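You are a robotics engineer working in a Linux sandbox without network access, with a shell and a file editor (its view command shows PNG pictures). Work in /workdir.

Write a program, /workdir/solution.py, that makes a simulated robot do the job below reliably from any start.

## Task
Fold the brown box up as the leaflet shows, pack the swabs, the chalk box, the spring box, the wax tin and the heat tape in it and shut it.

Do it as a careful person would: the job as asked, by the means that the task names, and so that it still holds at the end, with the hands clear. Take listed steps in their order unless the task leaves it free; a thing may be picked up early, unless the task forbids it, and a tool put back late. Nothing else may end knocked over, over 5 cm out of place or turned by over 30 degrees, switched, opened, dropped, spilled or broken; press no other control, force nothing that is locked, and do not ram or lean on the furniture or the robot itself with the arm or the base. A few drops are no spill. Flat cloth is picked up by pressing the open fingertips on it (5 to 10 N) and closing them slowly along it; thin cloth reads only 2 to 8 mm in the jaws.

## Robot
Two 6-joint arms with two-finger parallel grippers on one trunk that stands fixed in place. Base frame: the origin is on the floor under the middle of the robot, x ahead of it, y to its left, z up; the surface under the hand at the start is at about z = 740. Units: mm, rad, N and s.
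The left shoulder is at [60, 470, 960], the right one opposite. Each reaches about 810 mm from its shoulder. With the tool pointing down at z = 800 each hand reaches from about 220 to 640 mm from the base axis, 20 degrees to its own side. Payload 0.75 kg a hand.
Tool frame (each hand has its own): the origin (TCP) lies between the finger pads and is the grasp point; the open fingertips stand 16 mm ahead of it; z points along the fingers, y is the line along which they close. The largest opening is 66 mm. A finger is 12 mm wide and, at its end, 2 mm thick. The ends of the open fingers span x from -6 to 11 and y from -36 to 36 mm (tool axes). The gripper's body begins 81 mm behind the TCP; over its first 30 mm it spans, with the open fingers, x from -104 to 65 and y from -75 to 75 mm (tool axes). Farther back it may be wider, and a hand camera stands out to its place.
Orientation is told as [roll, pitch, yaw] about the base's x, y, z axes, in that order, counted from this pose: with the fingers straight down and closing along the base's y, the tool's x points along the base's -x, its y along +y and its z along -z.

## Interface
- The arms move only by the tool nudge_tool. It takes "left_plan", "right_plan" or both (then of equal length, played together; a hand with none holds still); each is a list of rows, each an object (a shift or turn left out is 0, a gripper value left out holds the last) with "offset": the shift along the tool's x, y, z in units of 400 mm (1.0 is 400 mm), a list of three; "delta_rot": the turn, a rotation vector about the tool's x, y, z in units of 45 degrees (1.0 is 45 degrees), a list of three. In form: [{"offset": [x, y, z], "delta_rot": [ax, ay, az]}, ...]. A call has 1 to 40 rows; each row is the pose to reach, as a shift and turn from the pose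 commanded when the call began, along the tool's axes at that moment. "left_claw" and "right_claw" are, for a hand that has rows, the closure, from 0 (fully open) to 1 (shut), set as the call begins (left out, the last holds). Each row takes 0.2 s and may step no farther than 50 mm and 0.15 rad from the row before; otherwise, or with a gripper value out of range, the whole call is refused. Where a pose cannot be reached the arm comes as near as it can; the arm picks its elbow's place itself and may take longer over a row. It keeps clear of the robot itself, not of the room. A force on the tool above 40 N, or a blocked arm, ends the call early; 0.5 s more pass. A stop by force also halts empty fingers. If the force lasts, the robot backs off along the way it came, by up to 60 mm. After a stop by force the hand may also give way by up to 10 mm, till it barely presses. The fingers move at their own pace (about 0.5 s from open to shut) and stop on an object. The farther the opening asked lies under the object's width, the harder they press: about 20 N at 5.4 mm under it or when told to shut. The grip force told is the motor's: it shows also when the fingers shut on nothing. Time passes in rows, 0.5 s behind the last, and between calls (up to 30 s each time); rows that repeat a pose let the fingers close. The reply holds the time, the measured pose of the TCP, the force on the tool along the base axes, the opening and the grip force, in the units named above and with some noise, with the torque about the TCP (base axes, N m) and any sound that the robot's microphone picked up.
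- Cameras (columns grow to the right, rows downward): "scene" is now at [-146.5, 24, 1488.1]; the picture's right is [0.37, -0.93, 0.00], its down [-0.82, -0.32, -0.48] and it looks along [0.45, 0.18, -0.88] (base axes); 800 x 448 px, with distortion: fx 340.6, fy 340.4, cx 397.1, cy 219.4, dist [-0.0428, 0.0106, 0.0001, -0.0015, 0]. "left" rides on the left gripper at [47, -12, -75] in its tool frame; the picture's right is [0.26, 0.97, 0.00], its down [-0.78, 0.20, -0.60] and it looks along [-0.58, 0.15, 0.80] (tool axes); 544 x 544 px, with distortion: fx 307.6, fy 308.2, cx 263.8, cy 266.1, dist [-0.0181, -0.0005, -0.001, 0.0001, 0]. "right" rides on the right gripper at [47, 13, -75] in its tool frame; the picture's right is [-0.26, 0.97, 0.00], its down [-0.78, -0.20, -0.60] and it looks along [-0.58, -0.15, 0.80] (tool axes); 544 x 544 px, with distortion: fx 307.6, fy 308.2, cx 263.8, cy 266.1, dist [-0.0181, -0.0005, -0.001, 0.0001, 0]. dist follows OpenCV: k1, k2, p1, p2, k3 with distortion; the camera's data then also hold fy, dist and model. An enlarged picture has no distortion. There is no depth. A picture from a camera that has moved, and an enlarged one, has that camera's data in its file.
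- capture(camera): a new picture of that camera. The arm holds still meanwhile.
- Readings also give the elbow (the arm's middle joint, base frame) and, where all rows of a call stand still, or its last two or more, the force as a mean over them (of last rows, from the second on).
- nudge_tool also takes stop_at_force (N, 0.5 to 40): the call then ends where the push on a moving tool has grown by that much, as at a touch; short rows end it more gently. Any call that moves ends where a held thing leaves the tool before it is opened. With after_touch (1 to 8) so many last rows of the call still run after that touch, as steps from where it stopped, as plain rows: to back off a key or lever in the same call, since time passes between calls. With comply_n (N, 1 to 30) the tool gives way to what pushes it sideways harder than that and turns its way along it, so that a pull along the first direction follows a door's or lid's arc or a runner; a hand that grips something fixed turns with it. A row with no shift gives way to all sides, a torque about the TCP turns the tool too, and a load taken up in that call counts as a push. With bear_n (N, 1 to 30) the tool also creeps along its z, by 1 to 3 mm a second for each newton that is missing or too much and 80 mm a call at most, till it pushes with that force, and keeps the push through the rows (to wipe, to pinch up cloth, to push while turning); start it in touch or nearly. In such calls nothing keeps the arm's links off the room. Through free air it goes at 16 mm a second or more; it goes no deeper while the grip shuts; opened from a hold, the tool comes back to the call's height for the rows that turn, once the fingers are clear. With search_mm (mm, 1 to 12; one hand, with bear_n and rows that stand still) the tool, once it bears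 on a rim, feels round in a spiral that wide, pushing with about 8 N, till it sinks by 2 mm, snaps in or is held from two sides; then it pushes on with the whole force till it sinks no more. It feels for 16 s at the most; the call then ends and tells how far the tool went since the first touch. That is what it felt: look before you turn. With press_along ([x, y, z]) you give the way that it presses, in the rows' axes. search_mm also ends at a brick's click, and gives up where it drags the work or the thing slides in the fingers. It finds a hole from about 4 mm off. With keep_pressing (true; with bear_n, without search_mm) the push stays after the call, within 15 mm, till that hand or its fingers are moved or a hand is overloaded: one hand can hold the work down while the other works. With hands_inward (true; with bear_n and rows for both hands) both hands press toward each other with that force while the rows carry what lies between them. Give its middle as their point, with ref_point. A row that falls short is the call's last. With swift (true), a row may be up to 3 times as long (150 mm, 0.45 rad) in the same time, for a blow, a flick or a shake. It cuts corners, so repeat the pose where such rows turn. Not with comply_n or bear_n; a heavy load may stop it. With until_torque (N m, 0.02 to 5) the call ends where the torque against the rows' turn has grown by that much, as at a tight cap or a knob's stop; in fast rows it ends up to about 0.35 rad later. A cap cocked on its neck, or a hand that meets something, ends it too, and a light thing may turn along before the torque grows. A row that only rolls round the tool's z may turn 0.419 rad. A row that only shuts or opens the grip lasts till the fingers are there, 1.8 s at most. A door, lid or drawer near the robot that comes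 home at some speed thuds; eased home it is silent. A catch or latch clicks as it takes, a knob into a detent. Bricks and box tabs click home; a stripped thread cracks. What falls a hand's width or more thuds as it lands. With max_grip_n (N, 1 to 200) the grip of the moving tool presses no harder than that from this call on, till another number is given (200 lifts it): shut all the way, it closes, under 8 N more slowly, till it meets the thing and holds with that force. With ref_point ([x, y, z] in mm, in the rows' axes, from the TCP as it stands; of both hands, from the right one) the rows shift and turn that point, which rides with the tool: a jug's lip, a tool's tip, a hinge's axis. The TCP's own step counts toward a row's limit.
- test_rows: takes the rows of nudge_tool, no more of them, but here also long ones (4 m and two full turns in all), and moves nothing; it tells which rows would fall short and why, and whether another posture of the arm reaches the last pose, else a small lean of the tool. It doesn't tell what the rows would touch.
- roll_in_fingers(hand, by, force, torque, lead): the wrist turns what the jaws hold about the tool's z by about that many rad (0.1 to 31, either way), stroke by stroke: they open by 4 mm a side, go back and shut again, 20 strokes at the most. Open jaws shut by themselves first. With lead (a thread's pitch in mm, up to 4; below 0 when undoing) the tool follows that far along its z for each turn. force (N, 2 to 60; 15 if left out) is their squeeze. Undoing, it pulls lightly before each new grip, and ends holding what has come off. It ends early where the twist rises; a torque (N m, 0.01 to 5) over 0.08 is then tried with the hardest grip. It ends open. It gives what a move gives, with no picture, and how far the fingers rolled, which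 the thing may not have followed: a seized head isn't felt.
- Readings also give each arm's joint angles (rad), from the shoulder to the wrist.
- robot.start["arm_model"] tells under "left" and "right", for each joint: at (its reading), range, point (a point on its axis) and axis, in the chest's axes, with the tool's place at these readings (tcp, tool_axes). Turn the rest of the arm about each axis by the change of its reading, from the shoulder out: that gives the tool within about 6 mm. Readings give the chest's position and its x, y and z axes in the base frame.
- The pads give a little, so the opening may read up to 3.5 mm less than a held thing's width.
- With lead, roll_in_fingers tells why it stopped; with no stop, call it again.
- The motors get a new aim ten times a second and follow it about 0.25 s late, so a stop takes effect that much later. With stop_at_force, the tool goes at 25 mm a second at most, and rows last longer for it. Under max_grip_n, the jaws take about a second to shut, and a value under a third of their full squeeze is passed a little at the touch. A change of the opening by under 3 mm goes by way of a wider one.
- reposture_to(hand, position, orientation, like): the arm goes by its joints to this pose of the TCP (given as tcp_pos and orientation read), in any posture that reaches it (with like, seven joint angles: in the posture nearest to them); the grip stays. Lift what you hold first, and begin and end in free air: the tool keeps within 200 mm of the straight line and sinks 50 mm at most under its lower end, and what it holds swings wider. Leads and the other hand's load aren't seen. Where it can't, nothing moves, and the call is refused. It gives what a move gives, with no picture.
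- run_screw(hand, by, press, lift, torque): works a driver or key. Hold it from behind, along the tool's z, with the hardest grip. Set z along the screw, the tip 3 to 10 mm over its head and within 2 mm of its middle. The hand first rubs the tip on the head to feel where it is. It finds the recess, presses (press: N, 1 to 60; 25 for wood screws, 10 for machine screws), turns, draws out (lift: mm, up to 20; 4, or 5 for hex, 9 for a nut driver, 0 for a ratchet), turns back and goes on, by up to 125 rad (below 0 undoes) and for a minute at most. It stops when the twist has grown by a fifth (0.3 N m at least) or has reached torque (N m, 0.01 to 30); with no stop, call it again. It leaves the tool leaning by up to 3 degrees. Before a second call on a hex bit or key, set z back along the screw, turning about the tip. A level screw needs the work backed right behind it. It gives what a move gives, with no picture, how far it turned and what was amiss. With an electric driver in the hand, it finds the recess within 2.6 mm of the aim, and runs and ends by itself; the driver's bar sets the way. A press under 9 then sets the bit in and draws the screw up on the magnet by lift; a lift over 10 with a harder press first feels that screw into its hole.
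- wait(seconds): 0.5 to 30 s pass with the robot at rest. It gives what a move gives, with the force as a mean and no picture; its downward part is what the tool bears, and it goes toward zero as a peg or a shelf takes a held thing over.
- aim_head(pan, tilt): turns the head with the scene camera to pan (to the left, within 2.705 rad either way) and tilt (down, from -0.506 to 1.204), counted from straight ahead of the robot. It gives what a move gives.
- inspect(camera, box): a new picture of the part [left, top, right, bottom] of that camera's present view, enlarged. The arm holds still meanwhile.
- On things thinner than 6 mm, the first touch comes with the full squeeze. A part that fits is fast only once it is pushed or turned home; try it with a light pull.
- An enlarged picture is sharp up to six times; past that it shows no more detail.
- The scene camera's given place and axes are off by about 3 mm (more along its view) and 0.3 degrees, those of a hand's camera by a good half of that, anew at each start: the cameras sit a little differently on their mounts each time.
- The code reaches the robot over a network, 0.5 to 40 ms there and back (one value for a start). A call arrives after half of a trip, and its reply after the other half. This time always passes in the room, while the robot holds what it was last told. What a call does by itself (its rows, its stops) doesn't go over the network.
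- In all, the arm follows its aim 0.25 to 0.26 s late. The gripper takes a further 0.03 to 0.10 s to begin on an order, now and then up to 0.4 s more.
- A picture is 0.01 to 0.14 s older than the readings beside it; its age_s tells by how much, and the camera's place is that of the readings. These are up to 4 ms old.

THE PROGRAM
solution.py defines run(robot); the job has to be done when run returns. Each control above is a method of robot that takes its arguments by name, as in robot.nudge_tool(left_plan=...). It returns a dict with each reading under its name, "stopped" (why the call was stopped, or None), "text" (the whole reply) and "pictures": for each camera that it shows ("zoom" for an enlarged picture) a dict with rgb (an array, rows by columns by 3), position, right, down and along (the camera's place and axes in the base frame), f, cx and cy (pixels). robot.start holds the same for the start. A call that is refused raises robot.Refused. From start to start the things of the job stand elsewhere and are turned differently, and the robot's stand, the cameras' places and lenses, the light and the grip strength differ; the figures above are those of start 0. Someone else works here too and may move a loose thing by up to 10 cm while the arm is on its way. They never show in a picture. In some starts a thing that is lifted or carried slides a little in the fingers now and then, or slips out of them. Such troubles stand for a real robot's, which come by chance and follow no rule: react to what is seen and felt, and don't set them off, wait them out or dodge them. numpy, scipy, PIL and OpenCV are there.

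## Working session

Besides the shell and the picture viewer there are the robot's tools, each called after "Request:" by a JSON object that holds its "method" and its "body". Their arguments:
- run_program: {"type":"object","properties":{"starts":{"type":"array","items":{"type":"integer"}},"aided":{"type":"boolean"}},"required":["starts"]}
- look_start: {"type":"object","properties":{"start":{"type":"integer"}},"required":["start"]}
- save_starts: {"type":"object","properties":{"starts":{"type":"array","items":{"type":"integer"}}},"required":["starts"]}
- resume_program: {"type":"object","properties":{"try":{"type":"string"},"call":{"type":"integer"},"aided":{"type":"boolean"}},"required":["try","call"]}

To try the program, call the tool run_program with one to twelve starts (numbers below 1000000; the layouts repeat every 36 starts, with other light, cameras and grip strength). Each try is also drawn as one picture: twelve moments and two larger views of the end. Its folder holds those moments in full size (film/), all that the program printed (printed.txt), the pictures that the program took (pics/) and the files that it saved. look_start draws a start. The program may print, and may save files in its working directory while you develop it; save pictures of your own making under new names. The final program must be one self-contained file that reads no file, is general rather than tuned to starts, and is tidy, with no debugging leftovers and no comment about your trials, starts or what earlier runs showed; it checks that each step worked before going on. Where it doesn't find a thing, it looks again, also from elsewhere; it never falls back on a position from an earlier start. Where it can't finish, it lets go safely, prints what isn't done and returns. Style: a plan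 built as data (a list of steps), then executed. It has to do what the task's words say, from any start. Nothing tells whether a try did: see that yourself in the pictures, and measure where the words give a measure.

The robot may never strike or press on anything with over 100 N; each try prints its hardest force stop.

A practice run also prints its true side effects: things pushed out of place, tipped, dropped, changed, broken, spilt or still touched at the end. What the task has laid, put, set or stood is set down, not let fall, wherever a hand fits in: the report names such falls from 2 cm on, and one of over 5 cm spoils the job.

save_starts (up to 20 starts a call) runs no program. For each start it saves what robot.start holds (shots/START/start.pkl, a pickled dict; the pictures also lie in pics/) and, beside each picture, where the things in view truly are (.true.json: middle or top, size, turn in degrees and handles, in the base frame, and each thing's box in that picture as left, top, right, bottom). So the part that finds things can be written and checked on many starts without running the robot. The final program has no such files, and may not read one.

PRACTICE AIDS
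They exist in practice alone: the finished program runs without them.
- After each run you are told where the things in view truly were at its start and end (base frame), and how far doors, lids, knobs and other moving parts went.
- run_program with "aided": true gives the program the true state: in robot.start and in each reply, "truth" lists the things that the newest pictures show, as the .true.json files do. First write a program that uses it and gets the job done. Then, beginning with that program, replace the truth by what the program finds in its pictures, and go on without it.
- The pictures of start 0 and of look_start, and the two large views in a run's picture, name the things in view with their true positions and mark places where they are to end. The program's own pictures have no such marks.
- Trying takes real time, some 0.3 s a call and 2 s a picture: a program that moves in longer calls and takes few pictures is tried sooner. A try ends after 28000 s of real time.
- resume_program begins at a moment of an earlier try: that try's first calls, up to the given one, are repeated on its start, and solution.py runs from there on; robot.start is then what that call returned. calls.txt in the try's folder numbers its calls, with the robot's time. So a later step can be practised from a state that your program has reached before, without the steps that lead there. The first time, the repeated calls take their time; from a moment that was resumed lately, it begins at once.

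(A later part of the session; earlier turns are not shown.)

```bash
cd /workdir; cat src/s1_kin.py src/s2_arm.py
```

```text
"""Folds the mailer box, packs the five things into it and shuts it (units: mm, degrees, N, s)."""
import re

import cv2
import numpy as np
from scipy.ndimage import map_coordinates
from scipy.spatial import cKDTree
from scipy.spatial.transform import Rotation

TABLE = 740.0
X, Y, Z = np.eye(3)


class Failed(Exception):
    """A step did not have the effect that it should have."""


class Unreachable(Failed):
    """No posture of the arm gives the pose."""


# ---------------------------------------------------------------- geometry

def sind(a):
    return np.sin(np.radians(a))


def cosd(a):
    return np.cos(np.radians(a))


def norm(v):
    return float(np.linalg.norm(v))


def unit(v):
    return np.asarray(v, float) / norm(v)


def wrap(angle, period=360):
    return (angle + period / 2) % period - period / 2


def exp_rot(vector):
    return cv2.Rodrigues(np.asarray(vector, float))[0]


def log_rot(matrix):
    return Rotation.from_matrix(matrix).as_rotvec()


def turn(axis, degrees):
    return exp_rot(np.radians(degrees) * np.asarray(axis, float))


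def frame(z, y):
    """Tool axes with the fingers along z that close along (about) y."""
    z = unit(z)
    x = unit(np.cross(y, z))
    return np.array([x, np.cross(z, x), z]).T


# ---------------------------------------------------------------- kinematics (joints in rad)

SIDE = {'left': -1, 'right': 1}
SHOULDER = {'left': np.array([60., 470, 960]), 'right': np.array([60., -470, 960])}
UPPER_ARM, FOREARM, HAND = np.array([60., 0, 300]), 300.0, 199.7
JOINT_LOW = np.array([-0.9, -1.815, 0.3, -3.054, -1.8326, -3.054])
JOINT_HIGH = np.array([1.6, 1.2217, 3.0, 3.054, 2.199, 3.054])
LINK_MASSES = [(1, (20.7, 0, 226.5), 0.79), (2, (0, 0, 105.7), 0.32), (3, (0, 0, -48.7), 0.41),
               (4, (0, 0, 46.7), 0.115), (5, (-20, 0, 110), 0.6)]
FINGERS_DOWN = np.diag([-1., 1, -1])


def links(hand, q):
    """For each joint a point on its axis, the axis, and the axes of the link behind it."""
    point, rot, out = SHOULDER[hand], np.eye(3), []
    roll = SIDE[hand] * Z
    for angle, axis, link in zip(q, (roll, Y, Y, roll, Y, roll), (0 * Z, 0 * Z, UPPER_ARM, FOREARM * Z, 0 * Z, 0 * Z)):
        point = point + rot @ link
        rot = rot @ exp_rot(axis * angle)
        out.append((point, rot @ axis, rot))
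    return [np.array(part) for part in zip(*out)]


def forward(hand, q):
    points, _, rots = links(hand, q)
    return points[5] + rots[5][:, 2] * HAND, rots[5]


def jacobian(hand, q, lever=0 * Z):
    """Jacobian of the point that lies at `lever` (tool axes) from the TCP."""
    points, axes, rots = links(hand, q)
    return np.vstack([np.cross(axes, points[5] + rots[5] @ (HAND * Z + lever) - points).T, axes.T])


def inverse(hand, tcp, rot):
    """The elbow-up posture with little forearm roll that reaches the pose, or None."""
    wrist = tcp - rot[:, 2] * HAND - SHOULDER[hand]
    far, upper, side = norm(wrist), norm(UPPER_ARM), SIDE[hand]
    if not 50 < far < upper + FOREARM - 0.5:
        return None
    waist, kink = np.arctan2(wrist[1], wrist[0]), np.arctan2(UPPER_ARM[0], UPPER_ARM[2])
    lean = np.arctan2(norm(wrist[:2]), wrist[2]) - np.arccos((upper**2 + far**2 - FOREARM**2) / (2 * upper * far))
    bend = np.pi - np.arccos((upper**2 + FOREARM**2 - far**2) / (2 * upper * FOREARM))
    m = (exp_rot(Z * waist) @ exp_rot(Y * (lean + bend))).T @ rot
    flip = 1 if m[0, 2] > -0.3 * abs(m[1, 2]) else -1
    q = np.array([side * waist, lean - kink, bend + kink, side * np.arctan2(flip * m[1, 2], flip * m[0, 2]),
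                  flip * np.arccos(np.clip(m[2, 2], -1, 1)), side * np.arctan2(flip * m[2, 1], -flip * m[2, 0])])
    return q if np.all(q >= JOINT_LOW) and np.all(q <= JOINT_HIGH) else None


def gravity_torque(hand, q):
    points, axes, rots = links(hand, q)
    torque = np.zeros(6)
    for k, centre, mass in LINK_MASSES:
        arm = points[k] + rots[k] @ centre - points[:k + 1]
        torque[:k + 1] += (np.cross(arm, -9.81e-3 * mass * Z) * axes[:k + 1]).sum(1)
    return torque


# ---------------------------------------------------------------- moving

FINGERTIPS = np.array([3.8, 0, 15.3])                    # middle of the fingers' ends, tool axes
OPEN = 66.0
GIVE = np.radians([0.9, 0.22, 0.25, 0.5, 0.6, 1.1])      # how far a joint yields to 1 N m from outside
SAG = np.radians([0, 0.175, 0.14, 0.6, 0.7, 0.5])        # ... and to 1 N m of the arm's weight
LAG = np.radians([0.1, 0.25, 0.22, 0.2, 0.26, 0.25])     # how far friction leaves it behind
LAG_BY_LOAD = np.radians([0, 0.09, 0.1, 0, 0, 0])
ROW_TIME = 0.2


def eased(postures, times):
    """Resamples a joint path to rows that speed up and slow down gently."""
    count = int(np.ceil(times[-1] / ROW_TIME + 2.6))
    k = np.arange(count)
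    speed = np.minimum(1, np.minimum((k + 1) / 2, ((count - k) / 4.2) ** 1.5))
    when = np.cumsum(speed) / speed.sum() * times[-1]
    return list(np.array([np.interp(when, times, joint) for joint in np.transpose(postures)]).T)


class Arm:
    """One soft arm.  Poses are those of the working point, which lies at `point` from the fingertips."""

    def __init__(self, rig, name, reply):
        self.rig, self.name = rig, name
        self.offsets, self.tips = np.zeros(6), FINGERTIPS
        self.camera = CAMERA_PLACE[name], CAMERA_AXES[name]
        self.point, self.push = np.zeros(3), np.zeros(3)
        self.heading, self.run, self.bias, self.trim = np.zeros(6), np.zeros(6), np.zeros((2, 6)), np.zeros(6)
        self.read(reply)
        self.lose_aim()
        self.give_up_aim()

    def read(self, reply):
        q = np.array(reply[self.name + '_joint angles'])[[0, 1, 3, 4, 5, 6]]
        told = Rotation.from_euler('xyz', reply[self.name + '_orientation']).as_matrix() @ FINGERS_DOWN
        # The angles are rounded more coarsely than the pose, so the pose refines them.
        tcp, rot = forward(self.name, q)
        weights = np.r_[8, 8, 8, 1500, 1500, 1500]
        gap = np.r_[reply[self.name + '_tcp_pos'] - tcp, log_rot(told @ rot.T)] * weights
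        slope = jacobian(self.name, q) * weights[:, None]
        self.q = q + np.linalg.solve(slope.T @ slope + 1500**2 * np.eye(6), slope.T @ gap)
        self.force, self.width = np.array(reply[self.name + '_force']), reply[self.name + '_width']
        load = jacobian(self.name, q).T @ np.r_[self.force / 1000, reply[self.name + '_torque']]
        self.strain = -GIVE * load - SAG * gravity_torque(self.name, q)

    def lose_aim(self):
        """After a stop the robot aims at the pose of that moment; the motors' strain tells about where that was."""
        self.sent, self.lost = forward(self.name, self.q + self.strain), True

    def give_up_aim(self):
        self.goal, self.order = self.q, self.q + self.strain
        self.heading, self.push, self.trim = np.zeros(6), np.zeros(3), np.zeros(6)

    def regain_aim(self):
        """Makes the robot's aim known again; only in free air."""
        tcp, rot = self.sent = forward(self.name, self.order)
        angles = Rotation.from_matrix(rot @ FINGERS_DOWN).as_euler('xyz')
        self.rig.call('reposture_to', hand=self.name, position=tcp.tolist(), orientation=angles.tolist(),
                      like=np.insert(self.order, 2, 0).tolist())
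        self.lost = False

    def work_with(self, y=0.0, z=0.0):
        self.point = np.array([0, y, z], float)

    def pose_at(self, q):
        tcp, rot = forward(self.name, q + self.offsets)
        return tcp + rot @ (self.tips + self.point), rot

    @property
    def pose(self):
        return self.pose_at(self.q)

    @property
    def aim(self):
        return self.pose_at(self.goal)

    def camera_at(self, q):
        tcp, rot = forward(self.name, q + self.offsets)
        return tcp + rot @ self.camera[0], rot @ self.camera[1]

    def posture(self, place, rot):
        q = inverse(self.name, place - rot @ (self.tips + self.point), rot)
        if q is None or np.any(q - self.offsets < JOINT_LOW) or np.any(q - self.offsets > JOINT_HIGH):
            return None
        return q - self.offsets

    def _posture_near(self, place, rot, last):
        """The next posture along a path; damped, so that the forearm does not spin at a straight wrist."""
        weights, q = np.r_[1, 1, 1, 60, 60, 60], last
        for _ in range(3):
            now, axes = self.pose_at(q)
            slope = jacobian(self.name, q + self.offsets, self.tips + self.point) * weights[:, None]
            damping = np.diag([0.3, 0.3, 0.3, 0.1 + 150 * np.exp(-(q[4] / 0.3) ** 2), 0.1, 0.1])
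            gap = np.r_[place - now, log_rot(rot @ axes.T)] * weights
            q = q + np.linalg.solve(slope.T @ slope + damping, slope.T @ gap - damping @ (q - last))
        if norm(gap[:3]) > 1 or np.any(q < JOINT_LOW) or np.any(q > JOINT_HIGH):
            raise Unreachable(f'the {self.name} hand cannot reach {np.round(place)}')
        return q

    def _order_for(self, q, push):
        """The angles to ask for, so that the arm comes to rest at q and pushes with `push`."""
        step, self.goal = q - self.goal, q
        self.run = np.where(step * self.run < 0, step, self.run + step)
        self.heading = np.clip(self.heading + step / np.radians(0.06), -1, 1)
        if max(norm(push), norm(self.push)) > 14:
            self.heading = np.zeros(6)
        weight, share = gravity_torque(self.name, q), (1 + self.heading) / 2
        load = jacobian(self.name, q, self.tips + self.point)[:3].T @ push / 1000
        return (q - SAG * weight + self.heading * (LAG + LAG_BY_LOAD * np.abs(weight)) + GIVE * load
                + share * self.bias[1] + (1 - share) * self.bias[0] + self.trim)

    def _play(self, path, width=None, push=None, grip=None):
        push, poses = self.push if push is None else np.asarray(push, float), []
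        for row, q in enumerate(path, 1):
            before = self.order
            self.order = self._order_for(q, self.push + (push - self.push) * min(1, row / min(3, len(path))))
            (a, rot_a), (b, rot_b) = forward(self.name, before), forward(self.name, self.order)
            parts = int(1 + max(norm(b - a) / 47, norm(log_rot(rot_a.T @ rot_b)) / 0.143))
            poses += [forward(self.name, before + (self.order - before) * k / parts) for k in range(1, parts + 1)]
        options = {} if grip is None else {'max_grip_n': grip}
        if width is not None:
            options[self.name + '_claw'] = float(np.clip(1 - width / OPEN, 0, 1))
        self._send(poses, **options)
        self.push = push

    def _send(self, poses, **options):
        """Plays poses of the TCP as rows.  Goes on where the jaws lose a thing: the caller checks their width."""
        while poses:
            (start, axes), rows = self.sent, []
            for tcp, rot in poses[:40]:
                if norm(log_rot(axes.T @ rot)) > 2.9:
                    break
                self.sent = tcp, rot
                rows.append({'offset': (axes.T @ (tcp - start) / 400).tolist(),
                             'delta_rot': (log_rot(axes.T @ rot) / (np.pi / 4)).tolist()})
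            stop = self.rig.call('nudge_tool', **{self.name + '_plan': rows}, **options)['stopped']
            poses, options = poses[len(rows) if not stop else self._restore(stop, len(poses)):], {}

    def _restore(self, stop, count):
        """Gives the other arm back the aim that a stop took from it; returns how many rows are done."""
        for arm in self.rig.arms:
            if arm is not self:
                arm._send([forward(arm.name, arm.order)] * 2)
        row = re.search(r'row (\d+)', stop)
        return max(0, min(int(row[1]) if row else count, count) - 2)

    def _learn(self):
        """Learns from a move through free air how far each joint lags in each direction."""
        error = self.goal - self.q + self.trim
        for joint in np.flatnonzero((np.abs(self.run) > 0.03) & (np.abs(error) < 0.015) & (not self.lost)):
            self.bias[int(self.run[joint] > 0), joint] += 0.3 * error[joint]

    def move(self, *poses, speed=60, spin=30, **options):
        """Goes straight through the poses.  Options: width of the jaws, their grip, and the push to keep."""
        postures, times = [self.goal], [0]
        start, axes = self.aim
        for place, rot in poses:
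            shift, twist = place - start, log_rot(axes.T @ rot)
            parts = int(1 + max(norm(shift) / 8, np.degrees(norm(twist)) / 2.5))
            for k in range(1, parts + 1):
                postures.append(self._posture_near(start + shift * k / parts, axes @ exp_rot(twist * k / parts),
                                                   postures[-1]))
                times.append(times[-1] + max(norm(shift) / parts / speed, np.degrees(norm(twist)) / parts / spin,
                                             np.abs(postures[-1] - postures[-2]).max() / 0.8, 1e-4))
            start, axes = place, rot
        self._play(eased(postures, times), **options)

    def stay(self, **options):
        """Changes the jaws or the push without moving."""
        self._play([self.goal] * 2, **options)

    def swing(self, q, **options):
        """Goes to a posture by the joints, through free air."""
        if self.lost:
            self.regain_aim()
        way = [forward(self.name, self.goal + (q - self.goal) * t) for t in np.linspace(0, 1, 11)]
        time = 10 * max(max(norm(b[0] - a[0]) / 220, norm(log_rot(a[1].T @ b[1])) / 0.68) for a, b in zip(way, way[1:]))
        self.trim = np.zeros(6)
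        self._play(eased([self.goal, q], [0, max(time, np.abs(q - self.goal).max() / 0.8, 1e-3)]), push=0 * Z, **options)
        self._learn()

    def travel(self, place, rot, **options):
        q = self.posture(place, rot)
        if q is None:
            raise Unreachable(f'the {self.name} hand cannot reach {np.round(place)}')
        self.swing(q, **options)

    def approach(self, *poses, **options):
        """Like move, but through free air and to the millimetre."""
        self.move(*poses, **options)
        self._learn()
        self.settle()

    def settle(self):
        """Makes up for what the arm has stayed short or gone too far."""
        for _ in range(2):
            if norm(self.pose[0] - self.aim[0]) < 1.5:
                break
            error = np.clip(self.goal - self.q, -0.015, 0.015)
            back = (error * self.heading <= 0) & (np.abs(error) > 0.002)
            self.heading = np.where(back, np.sign(error), self.heading)
            self.trim = np.where(back, -0.6 * error, self.trim + 0.7 * error)
            self.stay()

    def press(self, place, rot, force):
        """Sets the working point down at the place and pushes down on it."""
        self.approach((place + 4 * Z, rot), speed=45)
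        self.move((place - Z, rot), speed=15, push=-force * Z)
        self.goal = self._posture_near(self.pose[0], rot, self.goal)
        if self.force[2] < force - 3:
            self.stay(push=self.push - Z * min(8, force - self.force[2]))

    def shift(self, by, **options):
        place, rot = self.aim
        self.move((place + by, rot), **options)


class Rig:
    """The robot: two arms and the cameras."""

    def __init__(self, robot):
        self.robot, self.sounds = robot, ''
        self.left, self.right = self.arms = [Arm(self, name, robot.start) for name in ('left', 'right')]
        self.head_error = np.zeros(6)

    def call(self, control, **arguments):
        try:
            reply = getattr(self.robot, control)(**arguments)
        except self.robot.Refused as refusal:
            raise Failed(f'{control} was refused: {refusal}') from None
        if 'left_tcp_pos' in reply:
            for arm in self.arms:
                arm.read(reply)
            stop = reply['stopped'] or ('out of reach' if 'out of reach' in reply['text'] else None)
            for arm in self.arms if stop else ():
                arm.lose_aim()
            if stop and 'left the tool' not in stop:
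                for arm in self.arms:
                    arm.give_up_aim()
                raise Failed(f'a move ended early: {stop}')
        return reply

    def wait(self, seconds):
        self.call('wait', seconds=seconds)

    def look(self, arm=None, part=None):
        """A View from the arm's camera or else the head's; `part` of the picture is enlarged."""
        camera = arm.name if arm else 'scene'
        if part is None:
            picture = self.call('capture', camera=camera)['pictures'][camera]
        else:
            picture = self.call('inspect', camera=camera, box=[int(v) for v in part])['pictures']['zoom']
        view = View(picture, camera, arm.q if arm else None)
        self.place_camera(view)
        return view

    def place_camera(self, view):
        if view.camera == 'scene':
            view.place = view.given[0] + self.head_error[:3]
            view.axes = exp_rot(np.radians(self.head_error[3:])) @ view.given[1]
        else:
            view.place, view.axes = getattr(self, view.camera).camera_at(view.joints)
```

```bash
cd /workdir; cat src/s3_vision.py src/s4_job.py
```

```text
# ---------------------------------------------------------------- the box

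CARD = 3.0


def _panels():
    """Name -> (parent, point on the crease, direction away from it, outline) on the flat blank.

    The origin is the middle of the floor, y points to the front wall and x to the far side.
    """
    def mirrored(*half):
        return list(half) + [(-x, y) for x, y in half[::-1]]

    panels = {
        'floor': (None, (0, 0), (0, 1), mirrored((106.5, -96.6), (106.5, 96.6))),
        'front wall': ('floor', (0, 96.6), (0, 1), mirrored((108, 96.6), (108, 144.6))),
        'wall top': ('front wall', (0, 144.6), (0, 1), mirrored((104, 144.6), (103.6, 151.4))),
        'inner wall': ('wall top', (0, 151.4), (0, 1), mirrored((103.6, 151.4), (101, 196.7))),
        'back wall': ('floor', (0, -96.6), (0, -1), mirrored((106.5, -96.6), (106.5, -144.8))),
        'lid': ('back wall', (0, -144.8), (0, -1), mirrored((103, -144.8), (103, -327.5))),
        'flap': ('lid', (0, -327.5), (0, -1), mirrored((97.5, -327.5), (86, -367)))}
    for side, s in (('near', -1), ('far', 1)):
        for name, parent, point, away, outline in (
                ('side', 'floor', (106.5, 0), (1, 0), [(106.5, -93.7), (154.7, -93.7), (154.7, 93.7), (106.5, 93.7)]),
                ('front ear', side + ' side', (131, 93.2), (0, 1),
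                 [(110, 93.2), (153, 93.2), (153, 133), (143, 152.5), (110, 152.5)]),
                ('back ear', side + ' side', (131, -93.2), (0, -1),
                 [(110, -93.2), (153, -93.2), (153, -129), (143, -149), (110, -149)]),
                ('tab', 'inner wall', (59, 196.7), (0, 1), [(41, 196), (77, 196), (75, 199.7), (43, 199.7)]),
                ('wing', 'lid', (103, -250), (1, 0), [(103, -151), (110, -153), (120, -160), (130, -171.5),
                                                      (136, -181.5), (142, -195), (142, -305.5), (103, -321)])):
            flip = np.array([s, 1])
            panels[f'{side} {name}'] = (parent, point * flip, away * flip, outline * flip)
    return {name: (parent, np.r_[point, CARD / 2], np.r_[away, 0.], np.array(outline, float))
            for name, (parent, point, away, outline) in panels.items()}


def _rims():
    """Points along the rims of both faces of all panels: panel number, place and tangent."""
    rows = []
    for number, (_, _, _, outline) in enumerate(PANELS.values()):
        for a, b in zip(outline, np.roll(outline, -1, 0)):
            for t in np.linspace(0.002, 0.998, 2 + int(norm(b - a) / 4)):
                rows += [(number, np.r_[a + (b - a) * t, z], np.r_[unit(b - a), 0]) for z in (0, CARD)]
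    return [np.array(part) for part in zip(*rows)]


PANELS = _panels()
RIM_PANEL, RIM_POINT, RIM_TANGENT = _rims()


class Box:
    """The place of the box (x, y, yaw) and the angles of its creases."""

    def __init__(self, pose, angles=None):
        self.pose = np.array(pose, float)
        self.angles = dict(angles or dict.fromkeys(PANELS, 0.0))

    @property
    def rot(self):
        return turn(Z, self.pose[2])

    def at(self, x, y, z=0.0):
        return np.r_[self.pose[:2], TABLE] + self.rot @ np.array([x, y, z], float)

    def frames(self):
        """For each panel the rotation and shift that take the flat blank to the base frame."""
        out = {None: (self.rot, self.at(0, 0))}
        for name, (parent, point, away, _) in PANELS.items():
            rot, shift = out[parent]
            bent = rot @ turn((away[1], -away[0], 0), self.angles[name])
            out[name] = bent, shift + (rot - bent) @ point
        del out[None]
        return out

    def rims(self, pick=slice(None), step=0.0):
        rots, shifts = (np.array(part)[RIM_PANEL[pick]] for part in zip(*self.frames().values()))
        return np.einsum('nij,nj->ni', rots, RIM_POINT[pick] + step * RIM_TANGENT[pick]) + shifts


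# ---------------------------------------------------------------- seeing

CAMERA_PLACE = {'left': np.array([47.2, -12.4, -75.2]), 'right': np.array([47.2, 12.4, -76.0])}
CAMERA_AXES = {'left': exp_rot(np.radians([-31.16, -23.97, 72.43])),
               'right': exp_rot(np.radians([-25.69, -33.36, 100.79]))}


class View:
    """A picture without lens distortion, with its camera's place and the card and table in it."""

    def __init__(self, picture, camera, joints=None):
        self.camera, self.joints = camera, joints
        self.given = np.array(picture['position']), np.array([picture[k] for k in ('right', 'down', 'along')]).T
        self.place, self.axes = self.given
        self.f, self.centre = picture['f'], np.array([picture['cx'], picture['cy']])
        rgb = np.asarray(picture['rgb'], np.float32)
        if picture.get('dist') is not None:
            lens, ideal = (np.array([[self.f, 0, self.centre[0]], [0, fy, self.centre[1]], [0, 0, 1]])
                           for fy in (picture.get('fy', self.f), self.f))
            rgb = cv2.undistort(rgb, lens, np.array(picture['dist'], float), None, ideal)
        self.rgb = cv2.GaussianBlur(rgb, (0, 0), max(0.8, self.f / 900))
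        self._sort_colours()
        self.edges, self.normals = self._card_edges()

    def _sort_colours(self):
        logs = np.log(self.rgb + 8)
        warm, green = logs[..., 0] - logs[..., 2], logs[..., 1] - (logs[..., 0] + logs[..., 2]) / 2
        light = self.rgb.mean(-1)
        brown = (warm > 0.3) & (warm < 1.0) & (np.abs(green - 0.08) < 0.12) & (light > 60)
        brown = cv2.morphologyEx(brown.astype(np.uint8), cv2.MORPH_OPEN, np.ones((7, 7)))
        grey = (np.abs(warm + 0.05) < 0.22) & (np.abs(green) < 0.1) & (light > 95)
        around = grey & (cv2.dilate(brown, np.ones((41, 41))) > 0)
        sample = around if around.sum() > 300 else grey if grey.any() else light >= 0
        self.warm, self.green = warm - np.median(warm[sample]), green - np.median(green[sample])
        self.light = light / np.median(light[sample])
        self.level = np.median(self.warm[brown > 0]) / 2 if brown.any() else 0.3
        self.card = ((self.warm > self.level) & (self.warm < 3.4 * self.level) & (self.light > 0.22)
                     & (np.abs(self.green - 0.13 * self.warm) < 0.09))
        self.table = (np.abs(self.warm) < self.level) & (np.abs(self.green) < 0.09) & (self.light > 0.5)

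    def _card_edges(self):
        """Points where card borders on the table, and the directions there that lead off the card."""
        over, points = self.warm - self.level, []
        for a, b, step in ((over[:-1], over[1:], (0, 1)), (over[:, :-1], over[:, 1:], (1, 0))):
            crossing = a * b < 0
            points.append(np.argwhere(crossing)[:, ::-1] + np.outer(a[crossing] / (a - b)[crossing], step))
        points = np.vstack(points)
        slope = np.gradient(cv2.GaussianBlur(over, (0, 0), 1.5))
        normals = -np.array([map_coordinates(s, points.T[::-1], order=1) for s in slope[::-1]]).T
        normals /= np.linalg.norm(normals, axis=1, keepdims=True) + 1e-9
        keep, reach = np.ones(len(points), bool), max(1, self.f / 700)
        for mask, offset in ((self.card, -2.5), (self.card, -4), (self.table, 3.5), (self.table, 6)):
            keep &= map_coordinates(mask, (points + offset * reach * normals).T[::-1], order=0)
        keep = np.flatnonzero(keep)
        keep = keep[::1 + len(keep) // 1200]
        return points[keep], normals[keep]

    def project(self, points):
        local = (np.asarray(points, float) - self.place) @ self.axes
        return self.centre + self.f * local[..., :2] / np.maximum(local[..., 2:], 1e-3)

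    def on_plane(self, pixels, z):
        """Where the rays through the pixels meet the level z."""
        pixels = np.atleast_2d(pixels)
        rays = np.c_[(pixels - self.centre) / self.f, np.ones(len(pixels))] @ self.axes.T
        return self.place + rays * ((z - self.place[2]) / np.minimum(rays[:, 2:], -1e-3))

    def silhouette(self, box):
        """The rim points on the outline of the box: their numbers, pixels and outward normals."""
        points = box.rims()
        ahead = (points - self.place) @ self.axes[:, 2] > 20
        pixels = self.project(points)
        normals = (self.project(box.rims(step=0.1)) - pixels)[:, ::-1] * (1, -1)
        normals /= np.linalg.norm(normals, axis=1, keepdims=True) + 1e-12
        near = np.flatnonzero(ahead & np.all((pixels > -60) & (pixels < np.add(self.card.shape[::-1], 60)), 1))
        numbers, normals = np.r_[near, near], np.vstack([normals[near], -normals[near]])
        for panel in range(len(PANELS)):
            own = pixels[ahead & (RIM_PANEL == panel)].astype(np.float32)
            if len(own) > 2:
                hull = cv2.approxPolyDP(cv2.convexHull(own), 0.05, True)[:, 0].astype(float)
                sides = (np.roll(hull, -1, 0) - hull)[:, ::-1] * (1, -1)
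                free = ((pixels[numbers] + 0.25 * normals) @ sides.T > (hull * sides).sum(1)).any(1)
                numbers, normals = numbers[free], normals[free]
        return numbers, pixels[numbers], normals

    def matches(self, box, reach):
        """Pairs the seen edges with the outline: rim numbers, seen pixels and normals."""
        numbers, pixels, normals = self.silhouette(box)
        if not len(numbers) or not len(self.edges):
            return numbers[:0], pixels[:0], normals[:0]
        gap = 2 * self.f / norm(box.at(0, 0)[2] - self.place[2])
        weight = 2 * (reach + gap)
        distance, nearest = cKDTree(np.c_[pixels, weight * normals]).query(np.c_[self.edges, weight * self.normals])
        good = distance < 2.5 * reach + gap
        return numbers[nearest[good]], self.edges[good], normals[nearest[good]]

    def votes(self, box, panels=tuple(PANELS)):
        """How many points on the outline of these panels the picture bears out, and how many it belies."""
        numbers, pixels, normals = self.silhouette(box)
        own = np.isin(RIM_PANEL[numbers], [list(PANELS).index(name) for name in panels])
        reach = 4 * max(1, self.f / 600) * normals[own]
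        inside, outside = (pixels[own] - reach).T[::-1], (pixels[own] + reach).T[::-1]
        card_in, table_in, card_out, table_out = (map_coordinates(mask, where, order=0)
                                                  for where in (inside, outside) for mask in (self.card, self.table))
        return np.array([np.sum(card_in & table_out), np.sum(table_in | card_out & ~self.covered(box, outside))])

    def covered(self, box, where):
        mask, points = np.zeros(self.card.shape, np.uint8), box.rims()
        ahead = (points - self.place) @ self.axes[:, 2] > 20
        pixels = np.round(self.project(points[ahead])).astype(np.int32)
        for panel in np.unique(RIM_PANEL[ahead]):
            cv2.fillConvexPoly(mask, cv2.convexHull(pixels[RIM_PANEL[ahead] == panel]), 1)
        return map_coordinates(cv2.dilate(mask, np.ones((3, 3))), where, order=0) > 0


def fit_outline(views, model, spread, reaches):
    """Fits changes of parameters, each within about its `spread`, to the card's edges in the views.

    model(change) places the views' cameras and returns the Box.  `reaches` are the distances (in
    pixels of an unenlarged picture) over which edges are paired, round by round.  Returns the change
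    and its standard deviation.
    """
    spread = np.asarray(spread, float)
    x = np.zeros(len(spread))
    zooms = [max(1, view.f / 600) for view in views]
    for reach in reaches:
        box = model(x * spread)
        pairs = [view.matches(box, reach * zoom) for view, zoom in zip(views, zooms)]

        def errors(values):
            rims = model(values * spread).rims()
            return [((view.project(rims[numbers]) - seen) * normals).sum(1) / zoom
                    for view, zoom, (numbers, seen, normals) in zip(views, zooms, pairs)]

        error = np.concatenate(errors(x))
        slope = np.array([(np.concatenate(errors(x + 1e-3 * e)) - error) / 1e-3 for e in np.eye(len(x))]).T
        step = np.zeros(len(x))
        for _ in range(4):
            weights = 1 / (1 + (2 * (error + slope @ step) / reach) ** 2) / (4 * reach**2)
            stiffness = (slope.T * weights) @ slope + np.eye(len(x))
            step = -np.linalg.solve(stiffness, (slope.T * weights) @ error + x)
        x = x + step
    return x * spread, np.sqrt(np.diag(np.linalg.inv(stiffness))) * spread


def search_box(view, box, yaws):
    """The pose on the whole table at which the box's shadow-picture best covers the card in the view."""
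    cell, corner, half = 4.0, np.array([-300., -1100]), 110
    grid = np.stack(np.meshgrid(np.arange(370), np.arange(450)), -1) * cell + corner
    pixels = view.project(np.dstack([grid, np.full(grid.shape[:2], TABLE + CARD)])).astype(np.float32)
    evidence = cv2.remap(view.card.astype(np.float32) - view.table, pixels, None, cv2.INTER_LINEAR)
    evidence[grid[..., 0] < 235] = 0
    found = []
    for yaw in yaws:
        flat = view.on_plane(view.project(Box([*box.pose[:2], yaw], box.angles).rims()), TABLE + CARD)
        cells = np.round(((flat[:, :2] - box.pose[:2]) / cell + half) * 16).astype(np.int32)
        shape = np.zeros((2 * half + 1,) * 2, np.float32)
        for panel in range(len(PANELS)):
            cv2.fillConvexPoly(shape, cv2.convexHull(cells[RIM_PANEL == panel]), 1, shift=4)
        _, score, _, where = cv2.minMaxLoc(cv2.matchTemplate(evidence, shape, cv2.TM_CCORR))
        found.append((score / shape.sum(), *(corner + np.add(where, half) * cell), yaw))
    score, *pose = max(found)
    return score, np.array(pose)


# ---------------------------------------------------------------- finding the box

PARKED = np.array([0.0, -0.15, 1.75, 0, 1.5, 0])
HEAD = {'pan': -0.15, 'tilt': 0.92}


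def downward(yaw, lean=0.0, toward=0.0):
    """Tool axes with the fingers down, closing across `yaw`, and pointing `lean` degrees to the bearing `toward`."""
    return turn((sind(toward), -cosd(toward), 0), lean) @ turn(Z, yaw) @ FINGERS_DOWN


def bearing(arm, place):
    way = place - SHOULDER[arm.name]
    return np.degrees(np.arctan2(way[1], way[0]))


def fingertip_error(arm, views):
    """How far (tool y and z) the open fingers' ends lie from where the arm's camera should see them."""
    light = np.percentile([view.rgb.mean(-1) for view in views], 70, axis=0)
    place, axes = arm.camera
    ends, steps = [], np.linspace(-5, 5, 101)
    for side in (-1, 1):
        ys = side * (OPEN / 2 - steps)
        local = (np.array([[FINGERTIPS + (x, y, 0) for x in (-1.5, 0, 1.5)] for y in ys]) - place) @ axes
        pixels = views[0].centre + views[0].f * local[..., :2] / local[..., 2:]
        profile = map_coordinates(light, pixels.T[::-1], order=1).mean(0)
        ends.append(ys[np.argmax(profile > (profile[:10].mean() + profile[-10:].mean()) / 2)])
    middle = FINGERTIPS + Y * np.mean(ends)
    return np.clip(place + (middle - place) * OPEN / (ends[1] - ends[0]) - FINGERTIPS, -5, 5) * (0, 1, 1)


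class Job(Rig):
    """The robot and what it knows of the box."""

    def __init__(self, robot):
        super().__init__(robot)
        self.box = self.overview = None
        self.doubt = {}

    def park(self, arm):
        arm.work_with()
        if arm.pose[0][2] < TABLE + 110:
            arm.shift(Z * (TABLE + 130 - arm.pose[0][2]), speed=150, push=0 * Z)
        if np.abs(arm.goal - PARKED).max() > 0.05:
            arm.swing(PARKED)

    def close_up(self, points):
        """An enlarged picture of the points from the head."""
        pixels = self.overview.project(points)
        size = np.array(self.overview.card.shape[::-1])
        return self.look(part=np.r_[np.clip(pixels.min(0) - 14, 0, size - 40), np.clip(pixels.max(0) + 14, 40, size)])

    def track(self, arm=None, unsure=()):
        """Measures the box anew from the head and the arm's hand, also the angles of the panels in `unsure`.

        Returns how far the box has moved.
        """
        before = self.box
        views = [self.close_up(before.rims())] + ([self.look(arm)] if arm else [])
        for again in (False, True):
            self.box = self._fitted(views, unsure)
            good, bad = sum(view.votes(self.box) for view in views)
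            if good > 60 + 2.5 * bad:
                return float(np.linalg.norm(self.box.rims() - before.rims(), axis=1).mean())
            if not again:
                pose = search_box(self.look(), before, before.pose[2] + np.arange(-45, 46, 3))[1]
                self.box = Box(pose, before.angles)
                views[0] = self.close_up(self.box.rims())
        raise Failed('the box does not look as it should')

    def _fitted(self, views, unsure):
        box = self.box
        names = [name for name, angle in box.angles.items() if name in unsure or abs(angle) > 5]

        def model(change):
            self.place_camera(views[0])
            views[0].place = views[0].place + np.r_[change[3:5], 0]
            return Box(box.pose + change[:3], {**box.angles, **{n: box.angles[n] + c for n, c in zip(names, change[5:])}})

        spread = [15, 15, 5, 1.5, 1.5] + [25 if name in unsure else 2 for name in names]
        change, deviation = fit_outline(views, model, spread, (14, 10, 7, 5, 3, 2, 1.5, 1))
        self.doubt = dict(zip(names, deviation[5:]))
        fitted = model(change)
        return Box(fitted.pose, {**box.angles, **{name: fitted.angles[name] for name in unsure}})

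    def vantage(self, arm, height, yaw, lean, toward):
        """The posture with this height and attitude (counted from the arm's own bearing) that shows the blank best."""
        arm.work_with()
        outline = self.box.rims(self.overview.silhouette(self.box)[0])
        options = []
        for waist in SIDE[arm.name] * np.arange(-15, 66, 5):
            rot = downward(waist + yaw, lean, waist + toward)
            for radius in range(300, 700, 25):
                place = SHOULDER[arm.name] * (1, 1, 0) + (radius * cosd(waist), radius * sind(waist), TABLE + height)
                body, q = place - 110 * rot[:, 2], arm.posture(place, rot)
                if q is not None and max(place[0], body[0]) < 510 and body[0] > (220 if body[2] > 950 else 300):
                    eye, axes = arm.camera_at(q)
                    x, y, z = ((outline - eye) @ axes).T
                    seen = (np.abs(x) < 0.8 * z) & (y > -0.8 * z) & (y < 0.2 * z - np.abs(x))
                    options.append((np.sum(z[seen] ** -0.7), tuple(q)))
        return np.array(max(options)[1])


def find_blank(job):
    """Looks over the table with both arms out of the way and finds the flat box."""
    for arm in job.arms:
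        job.park(arm)
    job.call('aim_head', **HEAD)
    job.overview = job.look()
    score, pose = search_box(job.overview, Box((420, -200, 0)), range(-180, 180, 4))
    if score < 0.45:
        raise Failed('the flat box is not in view')
    job.box = Box(pose)
    view = job.close_up(job.box.rims())
    job.box = Box(pose + fit_outline([view], lambda change: Box(pose + change), (10, 10, 3), (8, 5, 3, 2, 1))[0])


def calibrate(job):
    """Measures the errors of the joint readings and cameras, with the flat box as the pattern."""
    box, views = job.box, [job.close_up(job.box.rims())]
    for arm in job.arms:
        side = SIDE[arm.name]
        for height, yaw, lean, toward in ((150, 0, 50, 0), (110, 0, 10, 0), (120, 50, 25, 70), (130, 130, 25, 0),
                                          (240, 60, 5, 180), (130, -50, 20, -60)):
            arm.swing(job.vantage(arm, height, side * yaw, lean, side * toward), width=OPEN)
            arm.stay()
            views.append(job.look(arm))
        job.park(arm)

    def model(change):
        job.head_error = change[3:9]
        for hand, own in zip(job.arms, change[9:].reshape(2, 4, 3)):
            hand.offsets = np.radians(own[:2].ravel())
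            hand.camera = CAMERA_PLACE[hand.name] + own[2], exp_rot(np.radians(own[3])) @ CAMERA_AXES[hand.name]
        for each in views:
            job.place_camera(each)
        return Box(box.pose + change[:3])

    spread = [10, 10, 2] + [3] * 3 + [0.3] * 3 + ([2, 1, 1, 4, 3, 3] + [1.5, 1.5, 2] + [0.15] * 3) * 2
    job.box = model(fit_outline(views, model, spread, (20, 20, 14, 10, 7, 5, 3, 2, 1.5, 1, 1))[0])
    for arm in job.arms:
        own = [view for view in views if view.camera == arm.name]
        good, bad = sum(view.votes(job.box) for view in own)
        if len(own) < 3 or good < 6 * bad:
            raise Failed(f'the pictures from the {arm.name} hand do not fit the flat box')
        arm.tips = FINGERTIPS + fingertip_error(arm, own)
```

```bash
cd /workdir; cat src/s5_fold.py dev/hooks.py dev/e1.py
```

```text
# ---------------------------------------------------------------- folding

SIDES_POSE = (414, -212, 0)        # here the right hand reaches both side walls
PACKING_POSE = (390, -102, 8)      # here the left hand reaches the front wall and the floor


def check(holds, complaint):
    if not holds:
        raise Failed(complaint)


def easiest(arm, place, rot):
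    """The tool axes, or the same with the fingers swapped, whichever twists the wrist less."""
    options = [(abs(q[5]), k) for k in (1, -1) for q in [arm.posture(place, rot * (k, k, 1))] if q is not None]
    if not options:
        raise Unreachable(f'the {arm.name} hand cannot reach {np.round(place)}')
    return rot * (min(options)[1], min(options)[1], 1)


def hover(job, arm, pose_for, width=OPEN):
    """Goes to pose_for() and measures the box from there; follows it if it has been moved meanwhile."""
    for _ in range(3):
        arm.travel(*pose_for(), width=width)
        if job.track(arm) < 15:
            return
    raise Failed('the box does not stay in its place')


def pin(job, arm, x, y, lean, toward, force=17):
    """Holds a flat part of the box down with both fingertips, side by side across the box."""
    def pose(z):
        yaw = job.box.pose[2] + toward
        return job.box.at(x, y, z), downward(yaw, lean, yaw)

    arm.work_with()
    hover(job, arm, lambda: pose(80))
    arm.press(*pose(CARD + 5 * sind(lean)), force)


def lift_off(arm, height=80):
    arm.shift(Z * (TABLE + height - arm.aim[0][2]), speed=120, push=0 * Z)


def slide_blank(job):
    """Slides the flat box, with two fingertips on its middle, to where the far side wall is in reach."""
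    arm = job.right
    for _ in range(4):
        way = np.r_[SIDES_POSE[:2] - job.box.pose[:2], 0] - X * (8 + 0.9 * max(job.box.pose[2], 0))
        if abs(way[0]) < 14 and abs(way[1]) < 25:
            return
        pin(job, arm, 0, -70, 0, 0, force=16)
        arm.shift(way, push=arm.push + 3 * unit(way))
        lift_off(arm)
        job.box.pose[:2] += way[:2]
        job.track(arm)
    raise Failed('the flat box does not slide into reach')


class Crease:
    """The right hand's work on an outer panel that is hinged to a part lying flat.

    Places are (out, up) from the crease; a roll tilts the hand about the crease, over the flat part.
    """

    def __init__(self, job, name, spot, length):
        self.job, self.arm, self.name, self.spot, self.length = job, job.right, name, np.r_[spot, 0], length
        self.arm.work_with()
        self.side = 1
        self.side = np.sign(easiest(self.arm, self.at(0, 20), self.rot(0))[:, 1] @ self.out)

    @property
    def out(self):
        return self.job.box.rot @ PANELS[self.name][2]

    @property
    def angle(self):
        return self.job.box.angles[self.name]

    def at(self, out, up):
        return self.job.box.at(*self.spot) + self.out * out + Z * up

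    def rot(self, roll):
        return frame(self.out * sind(roll) - Z * cosd(roll), self.side * (self.out * cosd(roll) + Z * sind(roll)))

    def pose(self, out, up, roll):
        return self.at(out, up), self.rot(roll)

    def measure(self, expected, **others):
        self.job.box.angles.update({self.name: expected}, **others)
        self.job.track(self.arm, (self.name, *others))

    def stroke(self, roll, span, overhang):
        """One fingertip holds the flat part down while the other takes the panel up by its edge."""
        arm, middle, flat = self.arm, self.length + 3 - span / 2, self.angle < 6
        arm.work_with()
        if overhang:
            arm.move(self.pose(middle + overhang, 75, 0), self.pose(middle + overhang, 14, -2), width=span)
        else:
            arm.move(self.pose(middle + 3, 30, -2), width=span)
        arm.press(*self.pose(middle, 1.8, -2), 24)
        arm.shift(-3 * self.out, width=28, push=arm.push - 4 * self.out, grip=13 if flat else 9)
        arm.work_with(-self.side * (arm.width / 2 + 1))
        heel = arm.aim[0] - self.out * (0 if flat else 4)
        arm.move((heel, self.rot(roll)), spin=22)
        self.job.wait(1)
        arm.move((heel + 8 * Z, self.rot(0.6 * roll)), width=OPEN, push=0 * Z)
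        arm.work_with()
        arm.move(self.pose(self.length - 25, 45 + 4 * overhang, 0), grip=200, spin=40)
        self.measure(12 if flat else 31)

    def prise(self, span=OPEN, overhang=0):
        """Raises the panel stroke by stroke.  A small span of the jaws spares a crease that lies close behind."""
        hover(self.job, self.arm, lambda: self.pose(self.length - 25, 80 + overhang, 0))
        for _ in range(6):
            if self.angle > 24:
                return
            if self.angle < 6:
                self.stroke(22 + OPEN - span, span, overhang)
            else:
                self.stroke(43, OPEN, overhang)
        raise Failed(f'the {self.name} does not come up')

    def grip(self):
        """Takes the raised panel between the jaws; the working point is then on the crease."""
        arm, height = self.arm, self.length * sind(self.angle)
        if self.angle > 60:
            up = self.length - 22
            arm.approach(self.pose(5, up, -10))
            arm.stay(width=0)
        else:
            out, up = self.length * cosd(self.angle) - 0.27 * height + 4, self.length - height + 3
            arm.work_with(self.side * (out / 2 + 5))
            arm.approach(self.pose(out + 11, 35, -15), self.pose(out + 3, 12, -15), self.pose(out, 3, -15), width=out + 11)
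            arm.work_with()
            arm.stay(width=0)
            arm.move(self.pose(8, up, -10), speed=30)
        check(arm.width > 1, f'the {self.name} is not between the jaws')
        arm.work_with(z=up)

    def let_go(self):
        self.arm.work_with()
        self.arm.move(self.pose(-5, self.length - 5, 10), self.pose(-15, 90, 0), width=OPEN, spin=40, push=0 * Z)


def fold_panel(job, name, spot, length, carry_to, hold, span=OPEN):
    """Raises an outer panel, carries the box by it to a pose, and bends it far enough over to stay up."""
    crease, arm = Crease(job, name, spot, length), job.right
    crease.prise(span)
    crease.grip()
    job.box.pose = np.array(carry_to, float)
    arm.approach(crease.pose(0, 2.5, 0))
    arm.move(crease.pose(0, 2.5, 48), push=-6 * Z)
    job.wait(hold)
    arm.move(crease.pose(0, 2.5, 0), spin=40, push=0 * Z)
    crease.let_go()
    crease.measure(78)
    check(crease.angle > 65, f'the {name} does not stay up')


def square_up(job, name):
    """Presses a side wall inward with the shut fingertips, so far that it springs back to a right angle."""
    crease, arm = Crease(job, name, PANELS[name][1][:2], 48.2), job.right

    def pose(angle):
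        return crease.pose(41 * cosd(angle) + 4 * sind(angle), 1.5 + 41 * sind(angle) - 1.5 * cosd(angle), 0)

    hover(job, arm, lambda: crease.pose(22, 85, 0), width=0)
    for force in (22, 23, 26):
        arm.approach(crease.pose(22, 85, 0), crease.pose(22, 42, 0))
        arm.move(*[pose(angle) for angle in np.linspace(85, 153, 7)], speed=40)
        arm.stay(push=-force * Z - 5 * crease.out)
        job.wait(5)
        arm.move(pose(120), crease.pose(-10, 85, 0), push=0 * Z)
        crease.measure(90, **{name.replace('side', ear): -16 for ear in ('front ear', 'back ear')})
        if crease.angle > 89.5:
            return
    raise Failed(f'the {name} does not stay upright')


def fold_ear(job, name, over):
    """Takes an upright ear between the jaws and turns it inward about its crease, to the angle `over`."""
    arm, (across, along) = job.right, np.sign(PANELS[name][1][:2])

    def pose(angle, up=25):
        way = job.box.rot @ (-across * sind(angle), along * cosd(angle), 0)
        return job.box.at(108 * across, 93.2 * along, up) + 44 * way, frame(way * 0.18 - Z, across * np.cross(way, Z))

    start, rest = job.box.angles[name], 0.65 * over - 14
    arm.work_with()
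    hover(job, arm, lambda: pose(start, 85), width=38)
    arm.approach(pose(start))
    arm.stay(width=0)
    check(arm.width > 1, f'the {name} is not between the jaws')
    arm.move(*[pose(angle) for angle in np.linspace(start, over, 12)], spin=42)
    job.wait(2)
    check(arm.width > 1, f'the {name} has slipped from the jaws')
    arm.move(*[pose(angle) for angle in np.linspace(over - 10, rest, 5)], spin=42)
    job.box.angles[name] = rest
    arm.move(pose(rest, 85), width=38, speed=90)


def fold_ears(job, side):
    """The left hand holds the front flap down while the right folds the two ears of one side wall."""
    pin(job, job.left, 58 if side == 'near' else -40, 180, 35, -90)
    square_up(job, f'{side} side')
    fold_ear(job, f'{side} back ear', 148)
    fold_ear(job, f'{side} front ear', 157)
    job.right.shift(-90 * Y, speed=150)
    lift_off(job.left)


def raise_front(job):
    """Prises the front wall up, so that a finger gets under it."""
    Crease(job, 'front wall', (-10, 96.6), 56).prise(overhang=14)


def roll_front(job):
    """One left finger sets the front wall up; the other rolls the inner wall over the ears and into its slots."""
    arm = job.left

    def finger(y, z, lean, offset):
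        rot = downward(job.box.pose[2], lean, job.box.pose[2] - 90)
        return job.box.at(0, y, z) + rot[:, 1] * offset, rot

    def outside(front, lean, width, off=0):
        """The pose that has the outer fingertip on the front wall at this angle."""
        return finger(96.6 + 22 * cosd(front - 4) + off, 1.5 + 22 * sind(front - 4), lean, -width / 2)

    start, ahead = job.box.angles['front wall'], job.box.rot[:, 1]
    pin(job, job.right, 0, -70, 35, 90, force=22)
    arm.work_with()
    hover(job, arm, lambda: finger(160, 110, 42, 0))
    arm.approach(outside(start + 5, 55, OPEN, off=55), outside(start + 5, 55, OPEN, off=10))
    arm.move(*[outside(front, 68 - front / 4, OPEN) for front in np.linspace(start + 12, 90, 6)], speed=30, push=-7 * ahead)
    for lean, width in ((33, 52), (23, 45), (13, 39), (4, 33)):
        arm.move(outside(90, lean, width), width=width, speed=25, push=-6 * Z - 5 * ahead)
        snap(job, 'roll', job.box.at(0, 90, 20))
    arm.move(finger(74, 19, 0, 16), finger(88, 16, -4, 16), speed=25, push=8 * ahead - 2 * Z)
    snap(job, 'roll', job.box.at(0, 90, 20))
    arm.stay(push=13 * ahead - 9 * Z)
    snap(job, 'roll', job.box.at(0, 90, 20))
    arm.move(finger(93, 25, 0, 0), width=OPEN, push=0 * Z)
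    snap(job, 'roll', job.box.at(0, 90, 20))
    lift_off(arm, 100)
    snap(job, 'roll', job.box.at(0, 90, 20))
    snap(job, 'roll', cam='right')
    lift_off(job.right)
# ---- DEV
import sys,pickle,os,re; sys.path.insert(0,'/workdir/dev')
from vis0 import true_box
np.set_printoptions(precision=1,suppress=True,linewidth=200)
SHORT={'right side':'nS','left side':'fS','front wall':'FW','back wall':'BW','wall top':'WT','inner wall':'IW','right front ear':'nF','left front ear':'fF','right back ear':'nB','left back ear':'fB','lid':'lid','lid flap':'flap','right lid wing':'nW','left lid wing':'fW'}
class D: n=0; t=0; truth=[]; ang={}; snaps=[]; log=[]; views=[]; box=None; verbose=False; things={}; shown={}; steps=0
def tstr(full=False):
    if D.box is None: return ''
    return 'B%.0f,%.0f,%.0f,%.0f t%d '%(*D.box['centre'],wrap(D.box['yaw']+180),D.box['tilt'])+' '.join('%s=%.0f'%(k,v) for k,v in D.ang.items() if (abs(v)>1.5 if full else abs(v-D.shown.get(k,0))>1.5) and not D.shown.update({k:v}))
def st(tag,a): print(D.n,'%.0f'%D.t,tag,a.name[0],'e',a.pose[0]-a.aim[0],'z%.1f'%(a.pose[0][2]-740),'w',a.width,'F',np.round(a.force).astype(int),tstr())
class Spy:
    def __init__(s,robot): s.r=robot; s.start=robot.start; s.Refused=robot.Refused; s.note(robot.start)
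    def note(s,r):
        D.t=r.get('time_s',D.t)
        if r.get('truth'):
            D.truth=r['truth']; D.ang={}
            for t in r['truth']:
                D.things[t['name']]=t
                if t['name']=='brown box': D.box=t
            for k,v in SHORT.items():
                for t in r['truth']:
                    if t['name'][10:]==k: D.ang[v]=t['now']
    def __getattr__(s,name):
        def f(**k):
            r=getattr(s.r,name)(**k); D.n+=1; s.note(r); D.last=r
            ex=[l for l in r.get('text','').split('\n') if re.search('sound|heard|short|click',l)]
            if r.get('stopped') or ex: print('!!',D.n,str(r.get('stopped'))[:90],str(ex)[:200])
            return r
        return f
Arm.strain=0
_play0=Arm._play
def _play1(a,*p,**k):
    try: _play0(a,*p,**k)
    finally:
        D.log.append((D.n,a.name,a.q,a.goal,a.order,a.heading,a.force,a.width,a.run,a.push,a.strain,a.lost))
        if D.verbose:
            f=sys._getframe(1)
            while f.f_code.co_name in('move','stay','swing','travel','approach','settle','press','shift'): g=f; f=f.f_back
            st(f'{f.f_code.co_name}+{f.f_lineno-f.f_code.co_firstlineno}',a)
Arm._play=_play1
_look0=Rig.look
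def _look1(*p,**k): v=_look0(*p,**k); D.views.append(v); return v
Rig.look=_look1
def tile(im,tag):
    s=min(533/im.shape[1],299/im.shape[0]); im=cv2.resize(im,None,fx=s,fy=s,interpolation=cv2.INTER_AREA)[:299,:533]; o=np.zeros((299,533,3),np.uint8); o[:im.shape[0],:im.shape[1]]=im
    cv2.putText(o,tag,(4,14),0,.5,(255,0,0),1,cv2.LINE_AA); D.snaps.append(o)
    k=(len(D.snaps)-1)//9; S=D.snaps[k*9:]; S=S+[o*0]*(-len(S)%3)
    cv2.imwrite(f'snaps{k}.jpg',np.vstack([np.hstack(S[i:i+3]) for i in range(0,len(S),3)])[...,::-1])
def snap(job,tag,P=None,span=133,cam='scene'):
    if cam=='scene':
        u,v=job.overview.project(P); u=np.clip(u,span/2,799-span/2); v=np.clip(v,span*.28,447-span*.28)
        im=job.call('inspect',camera='scene',box=[int(u-span/2),int(v-span*.28),int(u+span/2),int(v+span*.28)])['pictures']['zoom']['rgb']
    else: im=job.call('capture',camera=cam)['pictures'][cam]['rgb'][40:400]
    tile(im,tag); 
def draw(v,box):
    im=np.clip(v.rgb,0,255).astype(np.uint8)
    for P,c in((v.edges,(255,0,0)),(v.silhouette(box)[1],(0,0,255))):
        for p in P: cv2.circle(im,tuple(np.round(p).astype(int).tolist()),1,c,-1)
    return im
class _P(pickle.Pickler):
    def persistent_id(s,o):
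        if isinstance(o,Spy): return 'spy'
        if isinstance(o,type) and globals().get(o.__name__) is o and o.__module__==Arm.__module__: return o.__name__
def save(job,name):
    _P(open(name+'.pkl','wb')).dump((job,D.n,D.log,D.steps)); print('CHECKPOINT',name,D.n,'%.0f'%D.t,tstr(True))
def load(robot,path):
    spy=Spy(robot) if robot else None
    class U(pickle.Unpickler):
        def persistent_load(s,k): return spy if k=='spy' else globals()[k]
    job,D.n,D.log,D.steps=U(open('/workdir/runs/'+path+'.pkl','rb')).load(); return job
_track0=Job.track
def _track1(job,*p,**k):
    n=len(D.views)
    try: return _track0(job,*p,**k)
    finally:
        V=D.views[n:]
        print(D.n,'%.0f'%D.t,'track',job.box.pose,' '.join('%s=%.0f(%.0f)'%(''.join(w[0] for w in k.split()),job.box.angles[k],v) for k,v in job.doubt.items()),*[v.votes(job.box) for v in V],'|',tstr())
        if D.verbose>1:
            for v in V: tile(draw(v,job.box),str(D.n))
Job.track=_track1
def steps(job,plan,upto=99):
    job.robot.note(job.robot.start)
    for k,(f,*args) in list(enumerate(plan))[D.steps:upto]:
        try: f(job,*args)
        except Failed as e: print('FAILED',k,f.__name__,e); snap(job,'failed',job.box.at(0,0),220); save(job,'fail'); return
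        D.steps=k+1; save(job,f'c{k+1}')
PLAN=[(find_blank,),(calibrate,),(slide_blank,),(fold_panel,'far side',(106.5,-40),48.2,SIDES_POSE,8),(fold_panel,'near side',(-106.5,-40),48.2,SIDES_POSE,8),(fold_ears,'near'),(fold_ears,'far'),
 (lambda j:j.park(j.left),),(fold_panel,'wall top',(-15,148),48.7,PACKING_POSE,3),(raise_front,),(roll_front,)]
def run(robot):
    job=load(robot,'058_start23/c6'); job.box.angles['near side']=90; D.verbose=1
    steps(job,PLAN)
```

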